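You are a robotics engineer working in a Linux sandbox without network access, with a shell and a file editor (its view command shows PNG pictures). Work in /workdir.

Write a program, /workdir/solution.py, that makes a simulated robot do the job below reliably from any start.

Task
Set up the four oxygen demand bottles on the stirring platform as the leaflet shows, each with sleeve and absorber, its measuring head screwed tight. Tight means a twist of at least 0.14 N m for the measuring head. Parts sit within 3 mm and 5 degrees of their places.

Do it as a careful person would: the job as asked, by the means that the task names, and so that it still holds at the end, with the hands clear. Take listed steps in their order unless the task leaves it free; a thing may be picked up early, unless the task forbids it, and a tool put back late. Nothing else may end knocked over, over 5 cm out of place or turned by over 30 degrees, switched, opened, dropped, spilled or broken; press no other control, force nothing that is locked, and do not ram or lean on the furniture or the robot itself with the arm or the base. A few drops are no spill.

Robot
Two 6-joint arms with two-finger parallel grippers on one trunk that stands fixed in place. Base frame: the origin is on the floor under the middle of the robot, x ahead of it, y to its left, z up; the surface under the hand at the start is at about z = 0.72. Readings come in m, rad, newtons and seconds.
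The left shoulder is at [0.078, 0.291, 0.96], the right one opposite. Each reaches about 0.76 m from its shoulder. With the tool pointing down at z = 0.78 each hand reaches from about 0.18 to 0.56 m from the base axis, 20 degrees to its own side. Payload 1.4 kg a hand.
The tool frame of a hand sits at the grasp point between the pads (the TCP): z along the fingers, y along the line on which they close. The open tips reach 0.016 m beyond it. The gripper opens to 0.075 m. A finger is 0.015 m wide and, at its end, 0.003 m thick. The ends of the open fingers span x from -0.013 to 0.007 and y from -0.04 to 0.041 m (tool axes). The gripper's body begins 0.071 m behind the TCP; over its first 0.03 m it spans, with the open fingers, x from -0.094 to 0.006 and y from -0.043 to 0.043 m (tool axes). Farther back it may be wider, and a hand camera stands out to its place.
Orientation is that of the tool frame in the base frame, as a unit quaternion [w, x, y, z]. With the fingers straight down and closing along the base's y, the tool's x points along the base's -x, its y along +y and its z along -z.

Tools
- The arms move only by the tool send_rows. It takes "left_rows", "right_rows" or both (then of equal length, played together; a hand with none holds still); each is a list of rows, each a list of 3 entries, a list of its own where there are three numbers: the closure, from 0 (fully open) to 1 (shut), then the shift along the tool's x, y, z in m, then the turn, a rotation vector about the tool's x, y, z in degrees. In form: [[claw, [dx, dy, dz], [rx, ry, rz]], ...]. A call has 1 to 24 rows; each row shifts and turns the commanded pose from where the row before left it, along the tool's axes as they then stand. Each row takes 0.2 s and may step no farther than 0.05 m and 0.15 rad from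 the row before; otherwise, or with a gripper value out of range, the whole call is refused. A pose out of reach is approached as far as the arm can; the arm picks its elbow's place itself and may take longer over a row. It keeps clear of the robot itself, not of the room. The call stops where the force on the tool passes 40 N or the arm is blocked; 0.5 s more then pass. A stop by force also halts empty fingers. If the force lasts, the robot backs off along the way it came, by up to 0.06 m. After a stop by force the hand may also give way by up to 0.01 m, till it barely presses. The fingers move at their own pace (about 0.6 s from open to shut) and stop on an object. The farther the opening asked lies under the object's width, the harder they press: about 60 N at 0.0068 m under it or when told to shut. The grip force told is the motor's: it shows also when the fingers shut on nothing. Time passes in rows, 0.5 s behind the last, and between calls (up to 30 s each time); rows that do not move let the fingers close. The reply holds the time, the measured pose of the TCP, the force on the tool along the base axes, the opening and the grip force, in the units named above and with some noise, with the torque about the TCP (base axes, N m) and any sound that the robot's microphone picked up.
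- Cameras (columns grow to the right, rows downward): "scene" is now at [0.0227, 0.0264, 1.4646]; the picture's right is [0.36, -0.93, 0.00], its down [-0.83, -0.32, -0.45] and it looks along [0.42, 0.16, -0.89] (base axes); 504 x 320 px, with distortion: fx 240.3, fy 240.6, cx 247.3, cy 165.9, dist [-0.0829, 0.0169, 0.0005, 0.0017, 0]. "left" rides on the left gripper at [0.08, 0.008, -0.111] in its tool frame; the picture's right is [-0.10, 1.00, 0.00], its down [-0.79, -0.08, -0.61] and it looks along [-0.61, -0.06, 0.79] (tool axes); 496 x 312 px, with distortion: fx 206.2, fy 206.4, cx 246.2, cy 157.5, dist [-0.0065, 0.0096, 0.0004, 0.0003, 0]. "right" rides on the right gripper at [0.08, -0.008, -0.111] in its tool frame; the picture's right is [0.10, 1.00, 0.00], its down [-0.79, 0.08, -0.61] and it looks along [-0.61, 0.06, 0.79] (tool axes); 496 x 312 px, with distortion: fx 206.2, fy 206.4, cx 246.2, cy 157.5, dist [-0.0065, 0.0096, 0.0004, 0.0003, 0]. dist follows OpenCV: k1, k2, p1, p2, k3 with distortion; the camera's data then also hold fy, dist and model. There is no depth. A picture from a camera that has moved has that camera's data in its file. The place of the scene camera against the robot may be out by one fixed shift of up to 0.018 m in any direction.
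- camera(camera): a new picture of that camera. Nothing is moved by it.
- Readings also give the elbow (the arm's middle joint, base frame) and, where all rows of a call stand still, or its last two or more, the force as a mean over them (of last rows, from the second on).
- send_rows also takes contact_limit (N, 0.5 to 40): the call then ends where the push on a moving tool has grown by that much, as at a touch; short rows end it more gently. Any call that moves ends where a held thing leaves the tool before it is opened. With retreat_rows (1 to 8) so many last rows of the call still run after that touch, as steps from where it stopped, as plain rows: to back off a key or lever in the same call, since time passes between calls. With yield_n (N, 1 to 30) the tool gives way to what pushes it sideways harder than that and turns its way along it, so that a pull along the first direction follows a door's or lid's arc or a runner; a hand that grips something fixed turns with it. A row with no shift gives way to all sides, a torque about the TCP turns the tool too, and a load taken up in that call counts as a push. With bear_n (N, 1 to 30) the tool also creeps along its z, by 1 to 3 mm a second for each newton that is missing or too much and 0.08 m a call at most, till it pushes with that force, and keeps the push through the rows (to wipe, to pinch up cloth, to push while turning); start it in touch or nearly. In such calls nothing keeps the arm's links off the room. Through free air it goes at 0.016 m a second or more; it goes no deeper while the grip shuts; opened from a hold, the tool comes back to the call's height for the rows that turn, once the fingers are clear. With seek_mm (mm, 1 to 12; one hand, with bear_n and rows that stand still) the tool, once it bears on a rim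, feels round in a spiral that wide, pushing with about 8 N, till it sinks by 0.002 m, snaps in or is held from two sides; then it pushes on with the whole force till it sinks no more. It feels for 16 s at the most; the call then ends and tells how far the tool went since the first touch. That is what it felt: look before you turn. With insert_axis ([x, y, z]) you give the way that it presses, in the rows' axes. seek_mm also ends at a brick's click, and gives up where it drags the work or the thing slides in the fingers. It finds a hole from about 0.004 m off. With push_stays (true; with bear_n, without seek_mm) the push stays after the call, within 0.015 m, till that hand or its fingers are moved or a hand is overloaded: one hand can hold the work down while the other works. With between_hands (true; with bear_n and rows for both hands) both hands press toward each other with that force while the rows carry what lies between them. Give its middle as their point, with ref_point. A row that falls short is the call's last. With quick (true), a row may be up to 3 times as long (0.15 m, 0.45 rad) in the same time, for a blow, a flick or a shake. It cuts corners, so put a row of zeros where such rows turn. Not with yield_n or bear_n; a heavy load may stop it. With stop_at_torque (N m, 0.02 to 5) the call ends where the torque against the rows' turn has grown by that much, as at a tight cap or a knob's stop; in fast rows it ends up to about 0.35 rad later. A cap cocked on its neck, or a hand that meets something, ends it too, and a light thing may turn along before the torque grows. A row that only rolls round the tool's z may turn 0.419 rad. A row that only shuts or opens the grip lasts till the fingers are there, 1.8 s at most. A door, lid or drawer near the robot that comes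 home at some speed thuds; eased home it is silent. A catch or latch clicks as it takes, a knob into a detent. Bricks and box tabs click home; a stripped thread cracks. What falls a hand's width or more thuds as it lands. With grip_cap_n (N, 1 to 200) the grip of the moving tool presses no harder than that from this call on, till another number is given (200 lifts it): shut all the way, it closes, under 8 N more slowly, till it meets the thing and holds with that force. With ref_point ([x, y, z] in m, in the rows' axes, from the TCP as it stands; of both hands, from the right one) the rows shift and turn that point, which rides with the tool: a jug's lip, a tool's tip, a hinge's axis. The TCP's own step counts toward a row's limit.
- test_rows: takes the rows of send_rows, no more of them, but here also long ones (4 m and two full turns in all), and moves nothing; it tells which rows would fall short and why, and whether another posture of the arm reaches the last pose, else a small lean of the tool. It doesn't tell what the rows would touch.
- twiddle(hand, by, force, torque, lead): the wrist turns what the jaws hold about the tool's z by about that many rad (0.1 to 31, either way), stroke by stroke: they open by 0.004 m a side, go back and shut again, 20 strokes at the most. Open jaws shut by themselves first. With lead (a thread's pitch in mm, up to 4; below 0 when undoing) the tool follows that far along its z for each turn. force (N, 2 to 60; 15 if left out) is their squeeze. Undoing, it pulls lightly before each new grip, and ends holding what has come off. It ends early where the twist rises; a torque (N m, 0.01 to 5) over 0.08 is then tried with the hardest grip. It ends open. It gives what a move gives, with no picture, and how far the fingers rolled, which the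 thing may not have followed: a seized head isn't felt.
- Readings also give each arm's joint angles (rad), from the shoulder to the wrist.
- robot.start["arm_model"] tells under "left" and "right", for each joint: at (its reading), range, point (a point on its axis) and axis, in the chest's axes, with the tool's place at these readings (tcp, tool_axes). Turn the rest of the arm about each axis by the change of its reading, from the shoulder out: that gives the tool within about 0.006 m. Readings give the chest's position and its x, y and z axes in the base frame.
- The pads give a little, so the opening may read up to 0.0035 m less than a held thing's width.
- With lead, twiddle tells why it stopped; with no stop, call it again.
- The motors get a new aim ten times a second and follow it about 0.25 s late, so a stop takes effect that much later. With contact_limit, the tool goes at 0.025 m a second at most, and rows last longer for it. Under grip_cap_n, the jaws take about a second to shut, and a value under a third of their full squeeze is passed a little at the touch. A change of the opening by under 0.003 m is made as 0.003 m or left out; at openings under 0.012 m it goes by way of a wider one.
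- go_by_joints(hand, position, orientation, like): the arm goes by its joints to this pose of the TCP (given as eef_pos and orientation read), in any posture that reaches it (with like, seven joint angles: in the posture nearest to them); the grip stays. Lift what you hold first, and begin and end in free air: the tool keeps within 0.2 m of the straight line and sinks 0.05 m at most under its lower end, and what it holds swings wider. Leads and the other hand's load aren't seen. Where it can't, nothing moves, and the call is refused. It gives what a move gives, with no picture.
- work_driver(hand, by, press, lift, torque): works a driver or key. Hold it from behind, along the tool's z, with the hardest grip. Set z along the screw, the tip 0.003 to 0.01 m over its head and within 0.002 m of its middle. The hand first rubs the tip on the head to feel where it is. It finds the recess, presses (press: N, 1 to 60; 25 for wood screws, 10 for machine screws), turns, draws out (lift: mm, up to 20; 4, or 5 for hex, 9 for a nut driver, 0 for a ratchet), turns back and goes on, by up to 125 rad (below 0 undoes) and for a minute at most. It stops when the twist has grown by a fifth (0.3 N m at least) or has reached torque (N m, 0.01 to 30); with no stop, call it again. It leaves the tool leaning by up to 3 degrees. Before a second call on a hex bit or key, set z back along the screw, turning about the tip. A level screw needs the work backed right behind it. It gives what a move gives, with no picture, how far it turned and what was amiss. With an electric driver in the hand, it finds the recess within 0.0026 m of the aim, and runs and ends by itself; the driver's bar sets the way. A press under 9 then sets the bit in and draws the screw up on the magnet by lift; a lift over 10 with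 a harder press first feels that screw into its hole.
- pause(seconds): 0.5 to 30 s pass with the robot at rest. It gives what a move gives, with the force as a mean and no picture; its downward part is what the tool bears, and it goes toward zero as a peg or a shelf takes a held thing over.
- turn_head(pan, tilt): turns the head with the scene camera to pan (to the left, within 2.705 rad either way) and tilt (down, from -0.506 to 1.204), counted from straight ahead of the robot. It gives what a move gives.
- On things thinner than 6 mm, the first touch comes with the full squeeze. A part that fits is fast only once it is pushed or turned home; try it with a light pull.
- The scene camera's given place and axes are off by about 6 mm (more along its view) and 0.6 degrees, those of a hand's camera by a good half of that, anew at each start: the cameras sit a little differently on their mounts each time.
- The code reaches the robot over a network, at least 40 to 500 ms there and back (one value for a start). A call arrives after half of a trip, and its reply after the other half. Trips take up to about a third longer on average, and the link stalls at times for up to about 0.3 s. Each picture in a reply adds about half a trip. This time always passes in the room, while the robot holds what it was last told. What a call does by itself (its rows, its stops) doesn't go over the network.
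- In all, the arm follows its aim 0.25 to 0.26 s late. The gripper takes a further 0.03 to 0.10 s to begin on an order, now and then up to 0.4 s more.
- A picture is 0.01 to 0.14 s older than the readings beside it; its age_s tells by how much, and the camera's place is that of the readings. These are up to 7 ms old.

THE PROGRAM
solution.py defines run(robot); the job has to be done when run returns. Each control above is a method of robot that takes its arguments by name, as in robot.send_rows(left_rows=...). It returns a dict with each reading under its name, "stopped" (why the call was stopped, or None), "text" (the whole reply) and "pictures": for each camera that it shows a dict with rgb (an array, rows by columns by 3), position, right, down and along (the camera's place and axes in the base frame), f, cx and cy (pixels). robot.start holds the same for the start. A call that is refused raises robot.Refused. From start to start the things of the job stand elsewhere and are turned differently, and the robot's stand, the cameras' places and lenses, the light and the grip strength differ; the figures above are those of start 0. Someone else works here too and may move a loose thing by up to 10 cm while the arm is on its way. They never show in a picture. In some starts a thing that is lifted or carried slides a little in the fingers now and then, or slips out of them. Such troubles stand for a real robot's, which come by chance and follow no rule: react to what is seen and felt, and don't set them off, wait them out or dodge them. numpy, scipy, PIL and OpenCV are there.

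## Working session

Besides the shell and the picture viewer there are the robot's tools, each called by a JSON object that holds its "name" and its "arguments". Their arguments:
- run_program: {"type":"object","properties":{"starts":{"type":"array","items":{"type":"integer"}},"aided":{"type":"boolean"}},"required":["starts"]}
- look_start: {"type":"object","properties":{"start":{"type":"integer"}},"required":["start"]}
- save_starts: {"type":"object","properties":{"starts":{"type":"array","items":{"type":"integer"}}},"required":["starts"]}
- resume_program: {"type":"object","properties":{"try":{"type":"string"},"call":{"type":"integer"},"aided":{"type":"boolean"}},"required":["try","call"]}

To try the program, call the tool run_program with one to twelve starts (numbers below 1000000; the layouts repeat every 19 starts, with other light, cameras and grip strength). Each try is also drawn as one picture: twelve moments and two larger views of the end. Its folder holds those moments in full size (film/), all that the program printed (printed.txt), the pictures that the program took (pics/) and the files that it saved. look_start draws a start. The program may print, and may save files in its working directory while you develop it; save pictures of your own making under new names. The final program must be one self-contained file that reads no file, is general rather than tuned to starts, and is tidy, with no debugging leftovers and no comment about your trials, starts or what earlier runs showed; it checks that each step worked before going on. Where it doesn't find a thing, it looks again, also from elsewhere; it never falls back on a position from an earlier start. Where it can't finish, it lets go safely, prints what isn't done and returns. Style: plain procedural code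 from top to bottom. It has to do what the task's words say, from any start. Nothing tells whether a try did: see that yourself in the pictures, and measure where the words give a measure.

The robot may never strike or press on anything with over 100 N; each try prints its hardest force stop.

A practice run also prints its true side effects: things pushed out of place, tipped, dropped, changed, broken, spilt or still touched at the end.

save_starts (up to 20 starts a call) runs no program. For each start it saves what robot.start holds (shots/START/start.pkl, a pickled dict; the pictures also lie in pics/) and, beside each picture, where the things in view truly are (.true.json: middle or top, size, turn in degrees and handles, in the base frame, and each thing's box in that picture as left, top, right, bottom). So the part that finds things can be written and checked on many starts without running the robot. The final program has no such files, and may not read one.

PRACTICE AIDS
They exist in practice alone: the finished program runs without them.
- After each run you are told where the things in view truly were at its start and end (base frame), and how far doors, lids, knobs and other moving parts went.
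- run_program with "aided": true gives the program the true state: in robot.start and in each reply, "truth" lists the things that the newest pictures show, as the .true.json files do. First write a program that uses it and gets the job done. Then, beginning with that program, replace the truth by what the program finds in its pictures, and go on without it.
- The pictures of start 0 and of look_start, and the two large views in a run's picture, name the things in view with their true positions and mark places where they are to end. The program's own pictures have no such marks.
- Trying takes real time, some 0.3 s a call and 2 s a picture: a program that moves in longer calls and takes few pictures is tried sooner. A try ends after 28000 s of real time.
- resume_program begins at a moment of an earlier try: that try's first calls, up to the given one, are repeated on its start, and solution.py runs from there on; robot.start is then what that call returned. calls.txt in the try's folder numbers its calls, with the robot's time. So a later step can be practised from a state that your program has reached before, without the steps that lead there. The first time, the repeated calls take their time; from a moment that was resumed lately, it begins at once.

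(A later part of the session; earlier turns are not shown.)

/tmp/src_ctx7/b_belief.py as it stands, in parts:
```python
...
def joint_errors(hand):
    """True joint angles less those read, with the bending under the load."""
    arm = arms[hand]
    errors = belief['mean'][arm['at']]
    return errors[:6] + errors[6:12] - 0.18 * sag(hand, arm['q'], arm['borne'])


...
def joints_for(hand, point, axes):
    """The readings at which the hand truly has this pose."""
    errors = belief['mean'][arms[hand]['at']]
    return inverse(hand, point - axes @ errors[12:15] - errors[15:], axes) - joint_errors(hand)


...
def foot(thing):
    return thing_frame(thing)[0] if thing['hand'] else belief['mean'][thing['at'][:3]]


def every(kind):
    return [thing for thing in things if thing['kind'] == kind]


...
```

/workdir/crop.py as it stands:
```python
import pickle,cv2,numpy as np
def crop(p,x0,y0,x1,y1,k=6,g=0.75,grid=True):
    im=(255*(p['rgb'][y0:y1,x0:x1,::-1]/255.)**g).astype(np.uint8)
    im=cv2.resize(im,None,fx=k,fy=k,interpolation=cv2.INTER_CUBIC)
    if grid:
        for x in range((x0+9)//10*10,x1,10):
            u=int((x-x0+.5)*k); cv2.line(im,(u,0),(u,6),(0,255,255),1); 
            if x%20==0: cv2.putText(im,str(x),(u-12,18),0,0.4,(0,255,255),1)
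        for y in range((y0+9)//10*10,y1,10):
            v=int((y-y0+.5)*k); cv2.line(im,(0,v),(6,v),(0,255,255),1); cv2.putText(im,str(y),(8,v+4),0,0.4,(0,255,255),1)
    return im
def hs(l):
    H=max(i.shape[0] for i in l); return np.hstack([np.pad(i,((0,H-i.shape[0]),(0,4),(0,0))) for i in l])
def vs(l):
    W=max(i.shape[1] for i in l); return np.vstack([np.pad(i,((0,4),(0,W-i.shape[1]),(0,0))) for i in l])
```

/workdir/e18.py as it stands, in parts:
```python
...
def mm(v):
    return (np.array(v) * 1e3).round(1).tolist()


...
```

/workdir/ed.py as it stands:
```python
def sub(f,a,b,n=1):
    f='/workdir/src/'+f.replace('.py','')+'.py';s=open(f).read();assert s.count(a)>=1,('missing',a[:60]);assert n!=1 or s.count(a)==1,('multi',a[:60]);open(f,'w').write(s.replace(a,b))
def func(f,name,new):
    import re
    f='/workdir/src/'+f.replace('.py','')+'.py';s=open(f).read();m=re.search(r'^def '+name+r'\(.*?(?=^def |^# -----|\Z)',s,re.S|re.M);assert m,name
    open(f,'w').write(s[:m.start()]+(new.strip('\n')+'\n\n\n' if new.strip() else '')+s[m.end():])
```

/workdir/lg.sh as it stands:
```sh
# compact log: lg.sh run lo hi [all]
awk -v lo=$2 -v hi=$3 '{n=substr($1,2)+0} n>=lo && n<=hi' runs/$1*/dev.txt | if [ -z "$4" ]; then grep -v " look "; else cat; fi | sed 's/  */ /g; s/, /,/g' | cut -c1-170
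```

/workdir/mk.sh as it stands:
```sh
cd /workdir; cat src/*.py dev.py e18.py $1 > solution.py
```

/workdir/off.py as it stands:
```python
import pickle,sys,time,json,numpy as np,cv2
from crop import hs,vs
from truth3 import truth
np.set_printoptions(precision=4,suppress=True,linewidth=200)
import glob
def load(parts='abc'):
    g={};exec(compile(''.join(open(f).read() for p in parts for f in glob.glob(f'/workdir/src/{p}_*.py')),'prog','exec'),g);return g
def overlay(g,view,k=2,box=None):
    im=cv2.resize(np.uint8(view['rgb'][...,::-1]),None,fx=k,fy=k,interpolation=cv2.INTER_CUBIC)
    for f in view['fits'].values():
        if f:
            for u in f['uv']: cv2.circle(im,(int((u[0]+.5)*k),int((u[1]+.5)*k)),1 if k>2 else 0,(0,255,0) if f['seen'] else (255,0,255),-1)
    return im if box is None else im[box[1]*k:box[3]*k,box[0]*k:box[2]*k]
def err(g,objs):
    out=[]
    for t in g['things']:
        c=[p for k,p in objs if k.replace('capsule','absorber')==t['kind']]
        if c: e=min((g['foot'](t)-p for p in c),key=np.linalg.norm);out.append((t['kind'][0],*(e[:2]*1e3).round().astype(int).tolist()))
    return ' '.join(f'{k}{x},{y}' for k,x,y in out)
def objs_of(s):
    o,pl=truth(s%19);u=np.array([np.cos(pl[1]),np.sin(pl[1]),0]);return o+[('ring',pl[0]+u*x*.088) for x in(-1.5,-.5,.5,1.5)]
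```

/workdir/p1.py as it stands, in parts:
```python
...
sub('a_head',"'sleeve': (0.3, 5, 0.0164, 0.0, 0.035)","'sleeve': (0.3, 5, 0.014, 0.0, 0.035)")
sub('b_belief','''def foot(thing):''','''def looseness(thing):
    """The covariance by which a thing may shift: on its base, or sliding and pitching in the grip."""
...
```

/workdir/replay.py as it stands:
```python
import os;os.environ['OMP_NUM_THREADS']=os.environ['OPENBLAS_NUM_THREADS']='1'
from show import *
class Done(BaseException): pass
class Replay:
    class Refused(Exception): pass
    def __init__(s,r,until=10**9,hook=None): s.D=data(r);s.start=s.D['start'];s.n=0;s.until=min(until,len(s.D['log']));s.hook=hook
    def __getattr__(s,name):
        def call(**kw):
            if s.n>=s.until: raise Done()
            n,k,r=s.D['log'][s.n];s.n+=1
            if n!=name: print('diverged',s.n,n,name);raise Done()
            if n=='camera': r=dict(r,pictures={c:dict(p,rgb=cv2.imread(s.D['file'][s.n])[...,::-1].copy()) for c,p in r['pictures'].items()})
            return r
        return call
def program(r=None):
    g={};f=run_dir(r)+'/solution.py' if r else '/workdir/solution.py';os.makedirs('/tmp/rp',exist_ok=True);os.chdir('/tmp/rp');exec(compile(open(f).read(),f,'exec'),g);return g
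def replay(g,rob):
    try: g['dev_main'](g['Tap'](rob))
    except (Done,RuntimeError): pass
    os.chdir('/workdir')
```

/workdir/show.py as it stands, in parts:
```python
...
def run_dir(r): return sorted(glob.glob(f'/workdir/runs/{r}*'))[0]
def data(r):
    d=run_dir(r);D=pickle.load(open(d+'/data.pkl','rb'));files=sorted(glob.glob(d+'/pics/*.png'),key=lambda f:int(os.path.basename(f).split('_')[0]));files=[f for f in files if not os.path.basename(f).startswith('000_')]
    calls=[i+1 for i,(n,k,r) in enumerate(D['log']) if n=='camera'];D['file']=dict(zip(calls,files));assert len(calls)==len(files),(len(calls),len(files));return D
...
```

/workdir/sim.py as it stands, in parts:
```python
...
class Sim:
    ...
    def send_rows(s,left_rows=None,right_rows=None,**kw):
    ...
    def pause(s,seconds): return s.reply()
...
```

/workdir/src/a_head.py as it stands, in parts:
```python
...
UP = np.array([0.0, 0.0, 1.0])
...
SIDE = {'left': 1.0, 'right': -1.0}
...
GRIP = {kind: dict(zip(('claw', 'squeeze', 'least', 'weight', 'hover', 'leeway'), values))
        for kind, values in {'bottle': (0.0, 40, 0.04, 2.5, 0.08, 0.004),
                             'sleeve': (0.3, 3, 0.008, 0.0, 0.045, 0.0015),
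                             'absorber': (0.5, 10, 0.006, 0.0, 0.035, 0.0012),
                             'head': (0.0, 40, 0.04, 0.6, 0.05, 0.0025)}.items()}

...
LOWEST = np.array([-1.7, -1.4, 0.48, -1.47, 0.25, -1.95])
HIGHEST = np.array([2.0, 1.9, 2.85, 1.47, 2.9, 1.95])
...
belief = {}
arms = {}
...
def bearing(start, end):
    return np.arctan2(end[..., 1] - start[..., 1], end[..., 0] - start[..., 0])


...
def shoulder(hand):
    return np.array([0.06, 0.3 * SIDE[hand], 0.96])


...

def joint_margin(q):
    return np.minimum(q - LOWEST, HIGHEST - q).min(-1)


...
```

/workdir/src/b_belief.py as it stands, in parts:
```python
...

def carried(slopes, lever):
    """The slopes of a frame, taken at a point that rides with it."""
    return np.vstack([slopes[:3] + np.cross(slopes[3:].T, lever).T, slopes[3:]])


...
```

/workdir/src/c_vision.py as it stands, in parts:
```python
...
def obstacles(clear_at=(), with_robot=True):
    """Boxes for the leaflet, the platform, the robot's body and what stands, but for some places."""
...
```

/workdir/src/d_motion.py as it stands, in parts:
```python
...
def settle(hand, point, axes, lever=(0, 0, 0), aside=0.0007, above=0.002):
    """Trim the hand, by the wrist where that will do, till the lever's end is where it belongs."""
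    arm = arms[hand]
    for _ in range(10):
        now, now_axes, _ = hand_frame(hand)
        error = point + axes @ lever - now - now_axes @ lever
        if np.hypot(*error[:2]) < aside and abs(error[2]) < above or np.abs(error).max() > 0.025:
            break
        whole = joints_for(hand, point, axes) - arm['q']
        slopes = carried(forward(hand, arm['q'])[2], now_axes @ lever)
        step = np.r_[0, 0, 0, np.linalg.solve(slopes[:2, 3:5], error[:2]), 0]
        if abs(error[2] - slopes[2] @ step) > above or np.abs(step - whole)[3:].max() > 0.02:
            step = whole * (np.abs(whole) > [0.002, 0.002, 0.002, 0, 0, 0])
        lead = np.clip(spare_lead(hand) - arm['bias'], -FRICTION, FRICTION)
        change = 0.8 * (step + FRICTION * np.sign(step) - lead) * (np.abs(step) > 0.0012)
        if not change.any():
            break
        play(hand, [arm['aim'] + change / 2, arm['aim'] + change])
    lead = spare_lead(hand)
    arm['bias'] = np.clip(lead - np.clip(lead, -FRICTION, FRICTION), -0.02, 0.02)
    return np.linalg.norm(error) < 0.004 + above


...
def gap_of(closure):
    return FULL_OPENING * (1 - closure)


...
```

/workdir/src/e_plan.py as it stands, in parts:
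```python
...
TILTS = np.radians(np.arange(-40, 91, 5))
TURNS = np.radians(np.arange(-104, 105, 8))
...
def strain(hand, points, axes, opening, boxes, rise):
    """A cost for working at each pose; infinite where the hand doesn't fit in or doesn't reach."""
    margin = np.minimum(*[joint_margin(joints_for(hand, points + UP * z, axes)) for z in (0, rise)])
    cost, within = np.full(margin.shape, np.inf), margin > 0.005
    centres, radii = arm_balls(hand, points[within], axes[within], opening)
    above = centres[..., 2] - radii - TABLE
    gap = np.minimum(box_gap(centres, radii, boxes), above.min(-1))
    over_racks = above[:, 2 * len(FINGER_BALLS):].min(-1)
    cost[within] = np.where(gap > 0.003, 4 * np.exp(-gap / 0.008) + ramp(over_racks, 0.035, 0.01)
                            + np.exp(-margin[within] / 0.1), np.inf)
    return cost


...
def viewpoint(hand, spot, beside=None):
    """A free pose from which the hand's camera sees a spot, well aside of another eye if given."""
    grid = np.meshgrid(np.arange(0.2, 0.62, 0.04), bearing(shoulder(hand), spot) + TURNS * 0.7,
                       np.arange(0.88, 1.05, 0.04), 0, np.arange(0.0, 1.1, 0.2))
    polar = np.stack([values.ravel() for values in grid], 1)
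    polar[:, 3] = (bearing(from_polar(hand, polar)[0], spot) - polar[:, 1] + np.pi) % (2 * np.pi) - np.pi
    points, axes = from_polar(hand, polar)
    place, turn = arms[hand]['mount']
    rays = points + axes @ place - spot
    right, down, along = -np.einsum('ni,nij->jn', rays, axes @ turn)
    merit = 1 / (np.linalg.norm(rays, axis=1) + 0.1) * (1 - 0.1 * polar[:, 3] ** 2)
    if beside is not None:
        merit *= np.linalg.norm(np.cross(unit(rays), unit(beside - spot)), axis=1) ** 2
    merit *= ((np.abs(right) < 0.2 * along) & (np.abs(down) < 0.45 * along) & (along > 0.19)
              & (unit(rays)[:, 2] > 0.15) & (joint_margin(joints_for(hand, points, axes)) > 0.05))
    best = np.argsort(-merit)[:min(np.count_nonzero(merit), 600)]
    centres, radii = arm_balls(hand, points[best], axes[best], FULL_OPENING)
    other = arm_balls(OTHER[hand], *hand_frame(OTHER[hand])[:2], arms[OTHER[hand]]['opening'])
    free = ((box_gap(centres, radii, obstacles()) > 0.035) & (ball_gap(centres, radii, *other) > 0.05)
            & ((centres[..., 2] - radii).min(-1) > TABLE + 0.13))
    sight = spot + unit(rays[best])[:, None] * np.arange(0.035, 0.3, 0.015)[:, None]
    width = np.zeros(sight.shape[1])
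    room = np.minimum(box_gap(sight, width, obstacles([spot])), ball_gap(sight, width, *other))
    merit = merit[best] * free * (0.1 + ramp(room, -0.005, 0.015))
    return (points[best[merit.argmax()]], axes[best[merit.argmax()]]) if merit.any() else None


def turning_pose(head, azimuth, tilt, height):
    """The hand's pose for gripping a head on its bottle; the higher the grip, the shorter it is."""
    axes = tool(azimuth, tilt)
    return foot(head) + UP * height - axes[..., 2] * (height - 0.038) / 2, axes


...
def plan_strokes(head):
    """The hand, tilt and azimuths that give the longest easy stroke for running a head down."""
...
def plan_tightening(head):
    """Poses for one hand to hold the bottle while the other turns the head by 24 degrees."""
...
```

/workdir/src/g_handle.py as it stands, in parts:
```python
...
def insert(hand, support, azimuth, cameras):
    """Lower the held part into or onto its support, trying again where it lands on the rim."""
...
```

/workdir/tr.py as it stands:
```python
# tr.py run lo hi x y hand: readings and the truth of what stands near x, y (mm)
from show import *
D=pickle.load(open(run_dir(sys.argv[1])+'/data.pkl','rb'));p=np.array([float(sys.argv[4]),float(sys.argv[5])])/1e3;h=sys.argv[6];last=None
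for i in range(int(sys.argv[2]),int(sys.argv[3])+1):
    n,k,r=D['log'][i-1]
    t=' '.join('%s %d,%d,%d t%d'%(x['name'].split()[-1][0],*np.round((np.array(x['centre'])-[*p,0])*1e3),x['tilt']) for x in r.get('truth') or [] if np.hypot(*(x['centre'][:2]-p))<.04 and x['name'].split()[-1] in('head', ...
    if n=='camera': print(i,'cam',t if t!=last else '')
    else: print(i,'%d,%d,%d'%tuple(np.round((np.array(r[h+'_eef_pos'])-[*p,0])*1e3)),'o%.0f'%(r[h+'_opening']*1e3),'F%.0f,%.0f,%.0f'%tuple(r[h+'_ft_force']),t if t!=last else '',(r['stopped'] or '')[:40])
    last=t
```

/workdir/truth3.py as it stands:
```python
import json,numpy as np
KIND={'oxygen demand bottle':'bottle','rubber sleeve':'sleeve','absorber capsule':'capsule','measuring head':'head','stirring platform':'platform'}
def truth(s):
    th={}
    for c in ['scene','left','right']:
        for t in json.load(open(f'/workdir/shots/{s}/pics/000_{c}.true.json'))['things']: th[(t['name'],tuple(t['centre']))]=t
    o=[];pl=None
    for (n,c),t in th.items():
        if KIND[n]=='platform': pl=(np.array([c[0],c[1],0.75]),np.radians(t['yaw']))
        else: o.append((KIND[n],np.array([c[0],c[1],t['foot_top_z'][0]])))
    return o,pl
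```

```bash
cd /workdir && cat > e23.py <<'E'


def dev_main(robot):
    def show(r):
        print(r['time_s'], mm(r['right_eef_pos']), r['right_opening'], r['right_grasp_force'], (r['stopped'] or '')[:9], [(mm(x['centre']), x['tilt']) for x in r.get('truth') or [] if 'head' in x['name'] and x['centre'][1] < -0.1][:1])
    Z = [0, 0, 0]
    r = robot.send_rows(right_rows=[[1.0, Z, Z]], grip_cap_n=200); show(r)
    A = Rotation.from_quat(np.roll(r['right_orientation'], -1)).as_matrix()
    r = robot.send_rows(right_rows=[[1.0, (np.array([0, 0, 0.028]) @ A).tolist(), Z]] * 3); show(r)
    for k in range(8):
        r = robot.send_rows(right_rows=[[1.0, Z, Z]]); show(r)
        if r['right_opening'] < 0.04:
            show(robot.pause(seconds=2)); break
E
sh mk.sh e23.py
```

```text
(no output)
```

{"name": "resume_program", "arguments": {"try": "030_start2016", "call": 1233, "aided": true}}

```text
start 2016: the program ran to its end; ended at 1802 s after 10 calls; force stops 0; side effects: bod head1 is still touched; picture: runs/032_start2016/film.png
truly, at the start (base frame, m): stirring platform middle [0.613, 0.06, 0.741], turned -105.0 degrees; oxygen demand bottle middle [0.356, 0.366, 0.782], turned -92.0 degrees; rubber sleeve middle [0.699, 0.316, 0.743], turned -42.0 degrees; absorber capsule middle [0.459, 0.005, 0.752], turned -120.0 degrees; oxygen demand bottle middle [0.742, 0.401, 0.782], turned 26.0 degrees; rubber sleeve middle [0.567, 0.334, 0.743], turned 141.0 degrees; absorber capsule middle [0.438, -0.031, 0.752], turned -120.0 degrees; oxygen demand bottle middle [0.443, 0.517, 0.782], turned 34.0 degrees; rubber sleeve middle [0.444, 0.403, 0.743], turned 122.0 degrees; absorber capsule middle [0.416, -0.067, 0.752], turned -120.0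 degrees; oxygen demand bottle middle [0.779, 0.504, 0.782], turned -79.0 degrees; rubber sleeve middle [0.477, 0.071, 0.743], turned -2.0 degrees; absorber capsule middle [0.395, -0.104, 0.752], turned -120.0 degrees; measuring head middle [0.54, -0.211, 0.747], turned 61.0 degrees; measuring head middle [0.719, -0.226, 0.747], turned -2.0 degrees; measuring head middle [0.418, -0.24, 0.747], turned 163.0 degrees
truly, at the end (base frame, m): stirring platform middle [0.613, 0.06, 0.741], turned -105.0 degrees; oxygen demand bottle middle [0.623, 0.103, 0.81], turned 164.0 degrees; oxygen demand bottle middle [0.579, -0.068, 0.81], turned -46.0 degrees; oxygen demand bottle middle [0.603, 0.017, 0.81], turned -47.0 degrees; rubber sleeve middle [0.603, 0.018, 0.862], turned 81.0 degrees; absorber capsule middle [0.58, -0.068, 0.868], turned -130.0 degrees; oxygen demand bottle middle [0.646, 0.187, 0.81], turned -23.0 degrees; rubber sleeve middle [0.58, -0.068, 0.862], turned -29.0 degrees; measuring head middle [0.623, 0.103, 0.894], turned 129.0 degrees; measuring head middle [0.714, -0.227, 0.804], turned -3.0 degrees; measuring head middle [0.646, 0.187, 0.886], turned -32.0 degrees; measuring head middle [0.429, -0.373, 0.747], turned -30.0 degrees; oxygen demand leaflet middle [0.844, 0.072, 0.853], turned -88.0 degrees; absorber holder middle [0.427, -0.05, 0.731], turned -121.0 degrees
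1794.3 [722.8, -226.0, 759.0] 0.0506 55.7  [([719.0, -226.0, 747.0], 0)]
1795.5 [717.9, -226.8, 816.4] 0.0506 55.8  [([713.0, -226.0, 803.0], 3)]
1796.3 [717.9, -226.8, 816.4] 0.0506 56.2  [([713.0, -226.0, 803.0], 3)]
1797.0 [718.0, -226.8, 816.5] 0.0506 56.0  [([713.0, -226.0, 803.0], 3)]
1797.8 [718.0, -226.8, 816.6] 0.0506 55.2  [([713.0, -227.0, 803.0], 3)]
1798.7 [718.0, -226.8, 816.7] 0.0506 55.9  [([713.0, -227.0, 803.0], 3)]
1799.4 [718.1, -226.8, 816.8] 0.0506 55.8  [([714.0, -227.0, 803.0], 3)]
1800.2 [718.1, -226.9, 816.9] 0.0506 55.5  [([714.0, -227.0, 803.0], 3)]
1801.0 [718.3, -226.8, 816.8] 0.0506 56.1  [([714.0, -227.0, 804.0], 3)]
1801.7 [718.4, -226.8, 816.9] 0.0506 55.6  [([714.0, -227.0, 804.0], 3)]
calls 10 cpu 0
```

```bash
cd /workdir && python3 - <<'E'
s=open('e23.py').read()
s=s.replace("r = robot.send_rows(right_rows=[[1.0, Z, Z]]); show(r)\n        if","r = robot.send_rows(right_rows=[[1.0, (np.array([-0.007, 0, 0.009 if k < 5 else 0]) @ A).tolist(), Z]] * 3); show(r)\n        if").replace("range(8)","range(10)")
open('e23.py','w').write(s)
E
sh mk.sh e23.py
```

```text
(no output)
```

{"name": "resume_program", "arguments": {"try": "030_start2016", "call": 1233, "aided": true}}

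```text
start 2016: the program ran to its end; ended at 1807 s after 12 calls; force stops 0; side effects: bod head1 is still touched; picture: runs/033_start2016/film.png
truly, at the start (base frame, m): stirring platform middle [0.613, 0.06, 0.741], turned -105.0 degrees; oxygen demand bottle middle [0.356, 0.366, 0.782], turned -92.0 degrees; rubber sleeve middle [0.699, 0.316, 0.743], turned -42.0 degrees; absorber capsule middle [0.459, 0.005, 0.752], turned -120.0 degrees; oxygen demand bottle middle [0.742, 0.401, 0.782], turned 26.0 degrees; rubber sleeve middle [0.567, 0.334, 0.743], turned 141.0 degrees; absorber capsule middle [0.438, -0.031, 0.752], turned -120.0 degrees; oxygen demand bottle middle [0.443, 0.517, 0.782], turned 34.0 degrees; rubber sleeve middle [0.444, 0.403, 0.743], turned 122.0 degrees; absorber capsule middle [0.416, -0.067, 0.752], turned -120.0 degrees; oxygen demand bottle middle [0.779, 0.504, 0.782], turned -79.0 degrees; rubber sleeve middle [0.477, 0.071, 0.743], turned -2.0 degrees; absorber capsule middle [0.395, -0.104, 0.752], turned -120.0 degrees; measuring head middle [0.54, -0.211, 0.747], turned 61.0 degrees; measuring head middle [0.719, -0.226, 0.747], turned -2.0 degrees; measuring head middle [0.418, -0.24, 0.747], turned 163.0 degrees
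truly, at the end (base frame, m): stirring platform middle [0.613, 0.06, 0.741], turned -105.0 degrees; oxygen demand bottle middle [0.623, 0.103, 0.81], turned 164.0 degrees; oxygen demand bottle middle [0.579, -0.068, 0.81], turned -46.0 degrees; oxygen demand bottle middle [0.603, 0.017, 0.81], turned -47.0 degrees; rubber sleeve middle [0.603, 0.018, 0.862], turned 81.0 degrees; absorber capsule middle [0.58, -0.068, 0.868], turned -130.0 degrees; oxygen demand bottle middle [0.646, 0.187, 0.81], turned -23.0 degrees; rubber sleeve middle [0.58, -0.068, 0.862], turned -29.0 degrees; absorber capsule middle [0.604, 0.018, 0.868], turned -136.0 degrees; measuring head middle [0.623, 0.103, 0.894], turned 129.0 degrees; measuring head middle [0.507, -0.229, 0.951], turned -2.0 degrees; measuring head middle [0.646, 0.187, 0.886], turned -32.0 degrees; measuring head middle [0.429, -0.373, 0.747], turned -30.0 degrees; absorber holder middle [0.427, -0.05, 0.731], turned -121.0 degrees
1794.3 [722.8, -226.0, 759.0] 0.0506 55.7  [([719.0, -226.0, 747.0], 0)]
1795.5 [717.9, -226.8, 816.4] 0.0506 55.8  [([713.0, -226.0, 803.0], 3)]
1796.7 [697.5, -227.5, 847.0] 0.0506 56.2  [([693.0, -229.0, 834.0], 3)]
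1797.8 [676.2, -229.1, 874.4] 0.0506 56.0  [([672.0, -231.0, 861.0], 3)]
1799.1 [659.3, -229.7, 905.3] 0.0506 55.8  [([655.0, -232.0, 892.0], 2)]
1800.2 [639.5, -228.9, 932.1] 0.0506 55.7  [([635.0, -231.0, 919.0], 2)]
1801.4 [619.3, -227.5, 960.8] 0.0506 56.3  [([615.0, -229.0, 948.0], 2)]
1802.6 [594.5, -228.5, 959.4] 0.0506 56.0  [([590.0, -230.0, 947.0], 3)]
1803.7 [574.8, -228.1, 960.0] 0.0506 55.8  [([570.0, -230.0, 948.0], 3)]
1804.9 [554.9, -227.8, 960.5] 0.0506 55.6  [([550.0, -229.0, 948.0], 3)]
1806.1 [532.5, -227.5, 962.3] 0.0506 55.9  [([527.0, -229.0, 950.0], 2)]
1807.2 [512.0, -227.7, 963.4] 0.0506 55.1  [([507.0, -229.0, 951.0], 2)]
calls 12 cpu 0
```

```bash
cd /workdir && sh lg.sh 030_start2012 392 418 all | cut -c1-100 | head -22; sh lg.sh 030_start2013 770 797 all | cut -c1-100; K=1.5 C=3 B="(130,60,370,260)" python3 show.py 030_start2012 401 409 423 && cp v/x.png v/a.png && K=1.5 C=3 B="(130,60,370,260)" python3 show.py 030_start2008 337 346 && cp v/x.png v/b.png && K=1.5 C=3 B="(130,60,370,260)" python3 show.py 030_start2022 386 && python3 -c "
from off import *
cv2.imwrite('v/x.png',vs([cv2.imread('v/a.png'),hs([cv2.imread('v/b.png'),cv2.imread('v/x.png')])]))"
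```

```text
#395 look left ok r0 r1 r2 r3 h4 h7 s8 s9 s10 b12 b13 b14 b15 a18*
#396 look right ok s9 s10 b14 B15! a18*
#396 line_up True a18 err [-0.2,0.4,-0.8] in hand [4.8,-0.3,-53.1] [-0.1 -1. ] open 0.011 TRUE [0.0,
#397 lower True [0.3,-0.9,-0.4]
#398 lower True [-0.5,-0.0,0.1]
#398 let_go 0.011 10.3
#402 look left ok r0 r1 r2 r3 h4 h7 s8 s9 s10 s11 b12 b13 b14 b15 a18
#403 look right ok s9 s10 b14 B15! a18
#403 seated False a18 [-0.2,0.1,7.2] [-0.3 -0.8] TRUE 0.843 0
#403 RECOVER a18
#407 look scene ok r0 r1 r2 r3 h4 h5 h6 h7 s8 s9 s10 s11 b12 b13 b14 b15 a16 a17 a18 a19
#407 CARRY a18 [0.4329 0.2454 0.8497] s9 left [45. -8. -8.] 1.1
#410 look left ok R1 s8 s9 s10 s11 b12 b13 b14 b15 A18
#411 look left ok R1! s8 s9 s10 s11 b12 b13 b14 b15 A18
#411 close_in False left a18 [-0.2,-2.9,32.9]
#411 take False a18 open 0.0371 0.0
#411 RECOVER a18
#413 look scene ok r0 r1 r2 r3 h4 h5 h6 h7 s8 s9 s10 s11 b12 b13 b14 b15 a16 a17 a18 a19
#413 CARRY a18 [0.4327 0.2452 0.8495] s9 left [ 30. -40. -40.] 2.3
#416 look left ok r0 r1 r2 r3 h4 h5 h6 h7 s8 s9 s10 s11 b12 b13 b14 b15 a16 a17 A18!
#417 look left ok r0 r1 r2 r3 h4 h5 h6 H7 s8 s9 s10 s11 b12 b13 b14 b15 a16 a17 A18!
#417 close_in False left a18 [-1.8,1.6,33.4]
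#777 look left ok r0 r1 r2 r3 h4 h5 h6 h7 s8 s9 s10 b12 b13 b14 a17 a19 a20 b24
#777 SCREWED True h4 2.0
#777 CARRY h5 [ 0.7846 -0.113 0.7193] b12 left [ 25. -30. -26.] 1.3
#780 TRAVEL FAILED left [ 0.7846 -0.113 0.8073] [0.5738 0.0096 0.7702]
#780 close_in False left h5 [-210.8,122.7,12.8]
#780 take False h5 open 0.0749 0.1
#780 RECOVER h5
#784 look scene ok r0 r1 r2 r3 h4 h5 h6 h7 s8 s9 s10 b12 b13 b14 a17 a19 a20 b24
#784 CARRY h6 [ 0.6278 -0.1452 0.7198] b12 left [ 25. -38. -26.] 1.3
#788 TRAVEL FAILED left [ 0.6278 -0.1452 0.8078] [ 0.5275 -0.0604 0.792 ]
#788 close_in False left h6 [-100.4,84.8,34.2]
#788 take False h6 open 0.0749 0.1
#788 RECOVER h6
#792 look scene ok r0 r1 r2 r3 h4 h5 h6 h7 s8 s9 s10 b12 b13 b14 a17 a19 a20 b24
#792 CARRY h6 [ 0.6277 -0.1454 0.7198] b12 left [ 20. -70. -26.] 1.9
#796 TRAVEL FAILED left [ 0.6277 -0.1454 0.8078] [ 0.5055 -0.0461 0.7837]
#796 close_in False left h6 [-122.2,99.3,25.9]
#796 take False h6 open 0.0749 0.0
#796 RECOVER h6Traceback (most recent call last):
  File "/workdir/show.py", line 16, in <module>
    a=sys.argv[1:];D=data(a[0]);k=float(os.environ.get('K',1.5));box=eval(os.environ.get('B','None'));c=int(os.environ.get('C',2));ims=[pic(D,int(n),k,box,not os.environ.get('N')) for n in a[1:]]
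                                                                                                                                        ~~~^^^^^^^^^^^^^^^^^^^^^^^^^^^^^^^^^^^^^^^^
  File "/workdir/show.py", line 8, in pic
    im=cv2.imread(D['file'][n]);im=(255*(im/255.)**.75).astype(np.uint8);im=cv2.resize(im,None,fx=k,fy=k,interpolation=cv2.INTER_CUBIC)
                  ~~~~~~~~~^^^
KeyError: 401
```

```bash
cd /workdir && cat crop2.py; python3 crop2.py 030_start2012:395:a18:45 030_start2012:396:a18:45 030_start2012:402:a18:45 030_start2012:403:a18:45 030_start2012:410:a18:45 030_start2008:337:a17:45 030_start2022:386:a18:45 030_start2022:34:b14:70
```

```text
# crop2.py run:call:tag[:half] ... -> crops without and with the fit
from show import *
ims=[];cache={}
for a in sys.argv[1:]:
    r,n,t,*w=a.split(':');n=int(n);D=cache.setdefault(r,None) or data(r);cache[r]=D
    if os.environ.get('S'): D['fits']=pickle.load(open(run_dir(r)+'/fits2.pkl','rb'))
    f=D['fits'][n].get(t);uv=f['uv'] if f else np.array([[248,156.]]);c=(uv.min(0)+uv.max(0))/2;w=float(w[0]) if w else max(np.ptp(uv,axis=0).max()*.62,22);k=100/w
    def cut(d):
        im=cv2.imread(D['file'][n]);im=(255*(im/255.)**.75).astype(np.uint8)
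        im=cv2.warpAffine(im,np.array([[k,0,100-k*c[0]],[0,k,100-k*c[1]]]),(200,200),flags=cv2.INTER_CUBIC)
        if d:
            for name,g in D['fits'][n].items():
                for u in (g['uv']-c)*k+100: cv2.circle(im,(int(u[0]+.5),int(u[1]+.5)),1 if name==t else 0,(0,255,0) if g['seen'] else (255,0,255),-1)
            if f: cv2.putText(im,f"s{f.get('score',0)*100:.0f} sh{f['share']*100:.0f} !{f['surprise']:.0f}",(3,14),0,.45,(0,255,255),1)
        else: cv2.putText(im,f'{n} {t}',(3,14),0,.5,(0,0,255),1)
        return im
    ims.append(vs([cut(0),cut(1)]))
cv2.imwrite('v/x.png',vs([hs(ims[i:i+6]) for i in range(0,len(ims),6)]))
```

View /workdir/v/x.png

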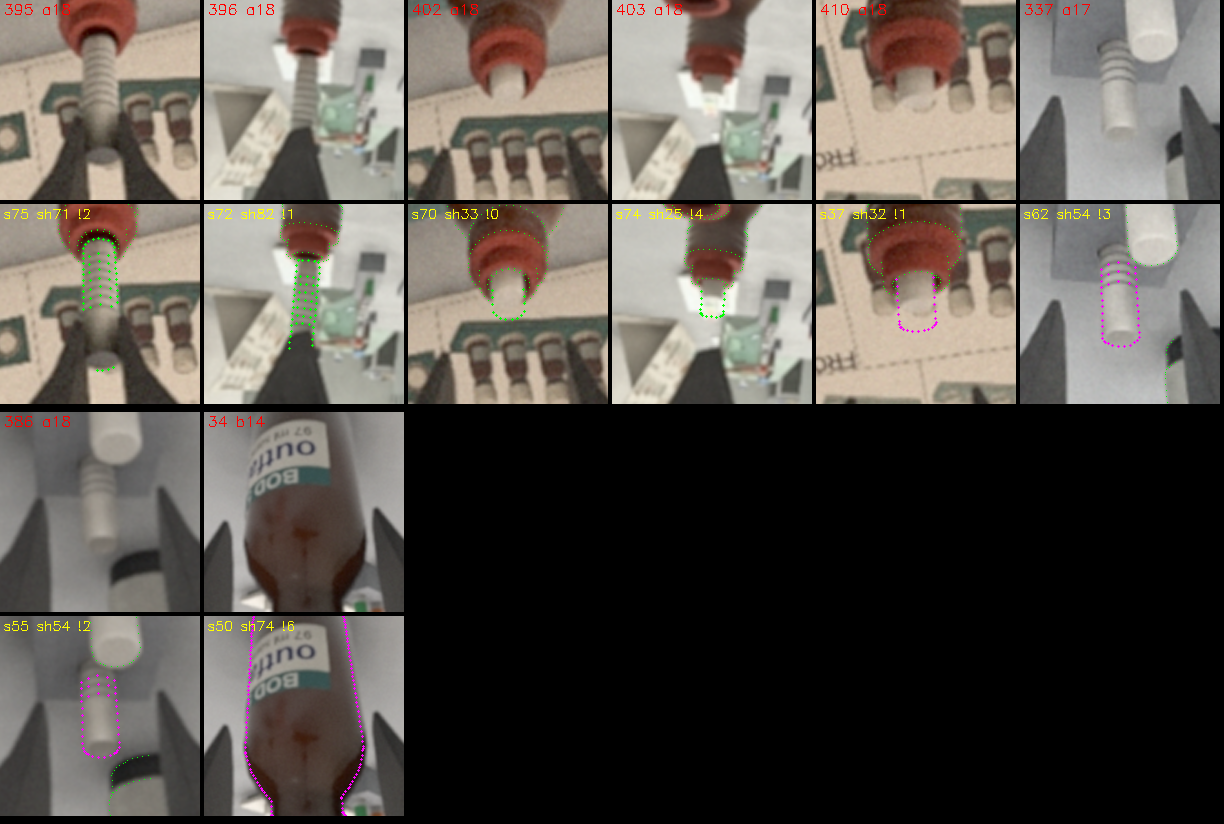

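```bash
cd /workdir && sh lg.sh 030_start2016 155 246 | cut -c1-130 | grep -v "new\|let_go"; sh lg.sh 030_start2016 700 1450 | cut -c1-130 | grep -v "new\|let_go\|turn\|regrip\|lower\|line_up\|take" | head -50
```

```text
#163 line_up True b13 err [0.5,1.0,37.4] in hand [0.8,0.3,-72.7] [0.2 0.3] open 0.0541 TRUE dz -1.4 tilt 2
#164 lower True [0.6,0.4,1.6]
#169 RECOVER b13
#174 CARRY b12 [0.7375 0.4073 0.7198] r3 left [ 55. 1. -67.] 0.9
#182 close_in True left b12 [0.0,0.2,-0.6]
#184 take True b12 open 0.0552 33.4
#198 line_up True b12 err [-0.0,-0.4,-0.6] in hand [-0.2,0.2,-74.4] [ 0.1 -0.6] open 0.0546 TRUE dz -0.1 tilt 1
#218 line_up True b12 err [-0.2,0.1,-0.7] in hand [-0.3,0.1,-75.5] [ 0.1 -1. ] open 0.0546 TRUE dz 0.9 tilt 1
#219 lower True [-0.1,-0.6,2.8]
#220 lower True [0.5,0.4,1.7]
#225 seated True b12 [-0.6,0.3,0.0] [0. 0.] TRUE 0.748 0
#225 CARRY b15 [0.7748 0.5104 0.7199] r2 left [ 45. 16. -59.] 1.3
#230 TRAVEL FAILED left [0.7748 0.5104 0.8769] [0.7011 0.4856 0.8624]
#230 close_in False left b15 [-73.7,-24.8,65.5]
#230 take False b15 open 0.0746 0.0
#230 RECOVER b15
#233 CARRY b15 [0.7745 0.5105 0.7199] r2 left [ 45. 48. -59.] 1.9
#236 TRAVEL FAILED left [0.7745 0.5105 0.8769] [0.6766 0.4867 0.8492]
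#236 close_in False left b15 [-97.9,-23.8,52.3]
#236 take False b15 open 0.0746 0.1
#236 RECOVER b15
#239 CARRY b15 [0.7742 0.5106 0.7199] r2 left [ 45. -16. -59.] 2.4
#242 TRAVEL FAILED left [0.7742 0.5106 0.8769] [0.6786 0.4735 0.851 ]
#242 close_in False left b15 [-95.6,-37.1,54.1]
#242 take False b15 open 0.0746 0.1
#242 RECOVER b15
#245 CARRY b13 [0.443 0.5238 0.7212] r2 left [ 45. 22. -59.] 0.4
#705 seated True a18 [0.3,0.1,0.0] [0. 0.] TRUE 0.843 0
#705 CARRY a16 [ 0.3893 -0.1021 0.7271] s8 right [50. 47. 31.] 0.3
#716 close_in True right a16 [-0.4,-0.6,-0.4]
#754 seated True a16 [-0.3,-0.4,0.0] [0. 0.] TRUE 0.843 0
#754 CARRY a17 [ 0.4108 -0.0658 0.7271] s9 right [40. 34. 24.] 0.1
#762 close_in True right a17 [-0.2,-0.4,0.1]
#798 seated True a17 [-0.7,-1.5,0.0] [0. 0.] TRUE 0.843 0
#798 CARRY h4 [ 0.4125 -0.2395 0.72 ] b15 left [ 45. -57. -11.] 0.4
#814 close_in True left h4 [-0.6,0.1,-1.5]
#844 seated True h4 [0.5,0.2,0.0] [0. 0.] TRUE 0.867 0
#844 strokes ('left',array([ 60.,45.,-67.]))
#857 close_in True left h4 [-0.5,0.4,0.5]
#965 tightening None
#965 strokes ('left',array([ 60.,45.,-67.]))
#987 close_in True left h4 [-0.4,0.5,0.1]
#1011 strokes ('left',array([ 55.,45.,-67.]))
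#1019 >> ['stopped in row 2 (left hand): the arm was blocked (hand on something outside); the commanded pose is now the measured o
#1033 close_in True left h4 [-0.4,0.6,-1.5]
#1056 tightening None
#1056 strokes ('left',array([ 55.,45.,-67.]))
#1059 TRAVEL FAILED left [0.6394 0.1891 0.9456] [0.6346 0.1852 0.9357]
#1059 close_in False left h4 [-4.8,-3.8,40.2]
#1061 strokes ('left',array([ 55.,45.,-67.]))
#1069 close_in True left h4 [0.3,0.3,-1.2]
#1096 tightening None
#1096 strokes ('left',array([ 55.,45.,-67.]))
#1108 close_in True left h4 [-0.2,0.3,0.2]
#1129 SCREWED False h4 1.1
#1129 CARRY h7 [ 0.5346 -0.2102 0.72 ] b14 left [ 55. -47. 21.] 1.6
#1142 close_in True left h7 [0.3,0.6,-0.2]
#1186 seated True h7 [-0.2,-0.3,0.0] [0. 0.] TRUE 0.867 0
#1186 strokes ('left',array([ 45.,29.,-67.]))
#1192 close_in False left h7 [9.5,-4.3,77.5]
#1192 strokes ('left',array([ 45.,29.,-67.]))
#1194 >> ['stopped in row 2 (left hand): the force on the tool passed its limit at 40 N (the readings are from after the stop); th
#1195 TRAVEL FAILED left [0.6176 0.1041 0.9541] [0.6129 0.1057 0.9391]
#1195 close_in False left h7 [-4.8,1.6,35.0]
#1195 strokes ('left',array([ 45.,29.,-67.]))
#1217 close_in False left h7 [-8.8,5.4,48.9]
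#1217 SCREWED False h7 9.1
#1217 CARRY h5 [ 0.7135 -0.2245 0.7198] b13 right [50. 7. 39.] 0.5
#1233 close_in True right h5 [-0.2,-0.2,1.4]
#1236 >> ['stopped in row 6 (right hand): the held thing left the tool; the commanded pose is now the measured one']
#1237 TRAVEL FAILED right [0.597 0.0181 0.9512] [ 0.6924 -0.227 0.8525]
#1237 RECOVER h5
#1251 CARRY h6 [ 0.4241 -0.3731 0.7202] b13 right [ 50. -11. 15.] 1.4
#1261 close_in True right h6 [-0.5,0.1,-1.2]
#1294 seated True h6 [-0.2,-0.4,0.0] [0. 0.] TRUE 0.867 0
#1294 strokes ('right',array([65.,79.,-9.]))
#1309 close_in True right h6 [0.6,0.2,-0.3]
```

```bash
cd /workdir && sh lg.sh 030_start2016 844 1130 | grep "regrip\|strokes" | cut -c1-90; python3 tr.py 030_start2016 1010 1022 646 187 left; python3 tr.py 030_start2016 1186 1196 623 103 left
```

```text
#844 strokes ('left',array([ 60.,45.,-67.]))
#875 regrip None slack 7.7 TRUE 0.866 yaw 240.0 -141.0 tilt 0 0
#887 regrip None slack 6.3 TRUE 0.865 yaw 129.0 -142.0 tilt 0 0
#904 regrip None slack 5.2 TRUE 0.863 yaw 18.0 -143.0 tilt 0 0
#915 regrip None slack 4.0 TRUE 0.862 yaw 267.0 -143.0 tilt 0 0
#928 regrip None slack 2.8 TRUE 0.861 yaw 158.0 -145.0 tilt 0 0
#957 regrip None slack 1.5 TRUE 0.86 yaw 50.0 -150.0 tilt 0 0
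#965 strokes ('left',array([ 60.,45.,-67.]))
#1001 regrip None slack 0.9 TRUE 0.859 yaw 356.0 34.0 tilt 0 0
#1011 strokes ('left',array([ 55.,45.,-67.]))
#1048 regrip None slack 0.9 TRUE 0.859 yaw 350.0 174.0 tilt 0 0
#1056 strokes ('left',array([ 55.,45.,-67.]))
#1061 strokes ('left',array([ 55.,45.,-67.]))
#1088 regrip None slack 0.9 TRUE 0.859 yaw 350.0 -49.0 tilt 0 0
#1096 strokes ('left',array([ 55.,45.,-67.]))
#1119 regrip None slack 0.8 TRUE 0.859 yaw 351.0 88.0 tilt 0 0
1010 -64,10,876 o67 F0,-0,1 b 1,1,810 t0 h 1,1,886 t0 
1011 cam 
1012 -64,10,876 o67 F-0,0,1  
1013 -6,-4,954 o67 F2,-1,1  
1014 cam 
1015 -19,2,936 o67 F3,-2,3  
1016 -14,9,932 o67 F-0,1,8  
1017 -11,8,929 o67 F3,-2,15  
1018 -16,7,929 o67 F-5,1,14  
1019 -7,4,939 o67 F-6,3,-0  stopped in row 2 (left hand): the arm wa
1020 -10,3,936 o67 F-6,2,-1  
1021 -3,-3,941 o67 F2,-2,-0  
1022 -1,-6,943 o67 F6,-4,2  
1186 cam b 0,0,810 t0 h 0,0,894 t0
1187 -3,-8,964 o75 F-1,0,-2  
1188 -3,-8,964 o75 F1,0,-3  
1189 -2,-7,965 o68 F6,-4,0  
1190 7,-13,992 o68 F-2,2,2 b 0,0,811 t0 h 0,0,894 t0 
1191 cam 
1192 cam 
1193 -1,-9,969 o68 F-9,4,-2 b 0,0,811 t0 h 0,1,894 t0 
1194 -10,-6,943 o68 F4,-3,1 b 0,0,810 t0 h 0,0,894 t0 stopped in row 2 (left hand): the force 
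1195 -6,-7,947 o68 F8,-5,2  
1196 -6,-7,947 o68 F9,-5,2  
```

```bash
cd /workdir && cat > t35.py <<'E'
# relative yaw of each head: at rest, after running down, at the end
from show import *
import re
for r in sorted(sum([glob.glob(f'/workdir/runs/{a}*') for a in sys.argv[1:]],[])):
    D=pickle.load(open(r+'/data.pkl','rb'));L=open(r+'/dev.txt').read().split('\n');out=[]
    def rel(n,p):
        for i in range(n,n-40,-1):
            T=[x for x in D['log'][i-1][2].get('truth') or [] if np.hypot(*(np.array(x['centre'][:2])-p))<.02]
            h=[x for x in T if 'head' in x['name']];b=[x for x in T if 'bottle' in x['name']]
            if h and b: return (h[0]['yaw']-b[0]['yaw'])%360
    for i,l in enumerate(L):
        if 'seated True h' in l:
            n0=int(l.split()[0][1:]);tg=l.split()[3];t=[x for x in D['state']['things'] if x.get('tag')==tg]
            if not t: continue
            p=D['state']['belief']['mean'][t[0]['at'][:2]];n1=next((int(m.split()[0][1:]) for m in L[i:] if ' tightening' in m),0);n2=next((int(m.split()[0][1:]) for m in L[i:] if 'SCREWED' in m),0)
            if n1 and n2:
                a,b,c=rel(n0,p),rel(n1,p),rel(n2,p)
                if None not in(a,b,c): out.append((int((b-a+180)%360-180),int((c-a+180)%360-180)))
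    print(os.path.basename(r)[-4:],out)
E
python3 t35.py 028 030
```

```text
1995 [(15, 1), (14, -1), (17, -2), (15, 0)]
1996 [(16, 1), (9, 0), (16, 0)]
1997 [(14, 0), (-1, 0), (15, 12)]
1999 [(8, 0), (15, -3), (16, -1)]
2001 [(13, 0), (13, -1)]
2002 [(14, 1), (14, -6)]
2004 [(7, 0), (16, 13), (18, 1), (14, 1)]
2005 []
2006 []
2007 [(13, 0), (16, -7), (17, -5)]
2008 [(14, 1), (17, 0), (15, 1)]
2009 [(5, 0), (14, 1), (16, -14), (8, 0)]
2010 [(14, 0), (13, 0), (13, -3)]
2011 [(14, 0), (12, -1), (12, 0), (6, 1)]
2012 []
2013 [(14, 0)]
2016 [(9, 0), (0, 0), (14, 0)]
2017 [(14, -8), (15, -2), (13, -21)]
2019 [(13, 0), (10, -1), (14, 0), (4, -1)]
2022 [(14, 0), (6, 1), (13, 0)]
```

```bash
cd /workdir && cat > /tmp/ed3.py <<'E'
import sys;sys.path.insert(0,'/workdir')
from ed import *
func('a_head','joint_margin','')
sub('b_belief','''def carried(slopes, lever):''','''def joint_margin(hand, point, axes):
    """How far the joints stay from their limits at a pose; zero or less if it is out of reach."""
    q = joints_for(hand, point, axes)
    q[..., 2] += min(joint_errors(hand)[2], 0)
    return np.minimum(q - LOWEST, HIGHEST - q).min(-1)


def carried(slopes, lever):''')
sub('e_plan',"joint_margin(joints_for(hand, points + UP * z, axes))","joint_margin(hand, points + UP * z, axes)")
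sub('e_plan',"joint_margin(joints_for(hand, points, axes))","joint_margin(hand, points, axes)")
sub('a_head',"'head': (0.0, 40, 0.04,","'head': (0.0, 60, 0.04,")
sub('a_head',"{'bottle': (0.0, 40, 0.04,","{'bottle': (0.0, 60, 0.04,")
E
python3 /tmp/ed3.py; sh mk.sh; cat > st.py <<'E'
from replay import *
def at_mark(r,n):
    g=program();os.chdir('/workdir');D=pickle.load(open(run_dir(r)+'/data.pkl','rb'));n=max(k for k in D['marks'] if k<=n);S=pickle.loads(D['marks'][n])
    g['belief'].update(S['belief']);g['arms'].update(S['arms']);g['things'][:]=S['things'];g['job'].update(S['job']);g['job']['overview']=S['overview']
    for t in g['things']: t.setdefault('frame',np.eye(3))
    return g,D
E
python3 - <<'E'
from st import *
g,D=at_mark('030_start2016',844);globals().update({k:v for k,v in g.items() if k not in('run','data')})
head=[h for h in every('head') if h['on']][0];print(foot(head),[np.degrees(joint_errors(h)).round(1) for h in SIDE], belief['mean'][arms['right']['at'][12:]])
print(plan_strokes(head),plan_tightening(head))
for height in (.048,.038):
  for back in (0,.005,.01):
    az=bearing(shoulder('right'),foot(head))+TURNS;p,a=turning_pose(head,az,TILTS[:,None],height);p=p-a[...,2]*back
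    print(height,back,joint_margin('right',p,a)[-4:,9:18].round(2).tolist()[-1], strain('right',p,a,gap_of(.15),obstacles([foot(head)]),.035)[-1,9:18].round(1))
q=np.array([np.delete(r[h+'_joint angles'],2) for n,k,r in D['log'] if n=='send_rows' for h in SIDE]);print(q.min(0),q.max(0),np.sort(q[:,2])[:60:4])
E
```

```text
[0.6412 0.1908 0.866 ] [array([-0.2,  0.4,  0.2,  3.8,  0.4, -2.3]), array([-0.2,  0.5,  0.2, -0.4, -1. ,  4.6])] [ 0.0001 -0.0011 -0.0052 -0.0055 -0.0029 -0.0007]
('left', np.float64(1.0471975511965976), np.float64(0.7915921571893723), np.float64(-1.163176605044277)) None
0.048 0 [-0.0, -0.0, -0.0, 0.1, 0.14, 0.1, -0.0, -0.0, -0.0] [inf inf inf 1.  0.9 1.3 inf inf inf]
0.048 0.005 [-0.0, -0.0, 0.06, 0.19, 0.23, 0.2, 0.07, -0.0, -0.0] [inf inf 1.  0.6 0.7 0.8 2.5 inf inf]
0.048 0.01 [-0.0, -0.0, 0.16, 0.27, 0.31, 0.28, 0.17, -0.0, -0.0] [inf inf 0.5 0.5 0.7 0.7 1.3 inf inf]
0.038 0 [-0.0, -0.0, -0.0, -0.0, 0.02, -0.0, -0.0, -0.0, -0.0] [inf inf inf inf 2.4 inf inf inf inf]
0.038 0.005 [-0.0, -0.0, -0.0, 0.09, 0.14, 0.1, -0.0, -0.0, -0.0] [inf inf inf 1.8 2.1 2.8 inf inf inf]
0.038 0.01 [-0.0, -0.0, 0.05, 0.19, 0.23, 0.2, 0.07, -0.0, -0.0] [inf inf 1.2 1.5 2.2 2.3 3.1 inf inf]
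[-1.456 -0.627  0.403 -1.157  0.529 -1.038] [1.031 1.55  2.663 1.384 2.506 0.974] [0.403 0.454 0.463 0.473 0.478 0.487 0.492 0.506 0.572 0.597 0.6   0.621 0.644 0.654 0.661]
```

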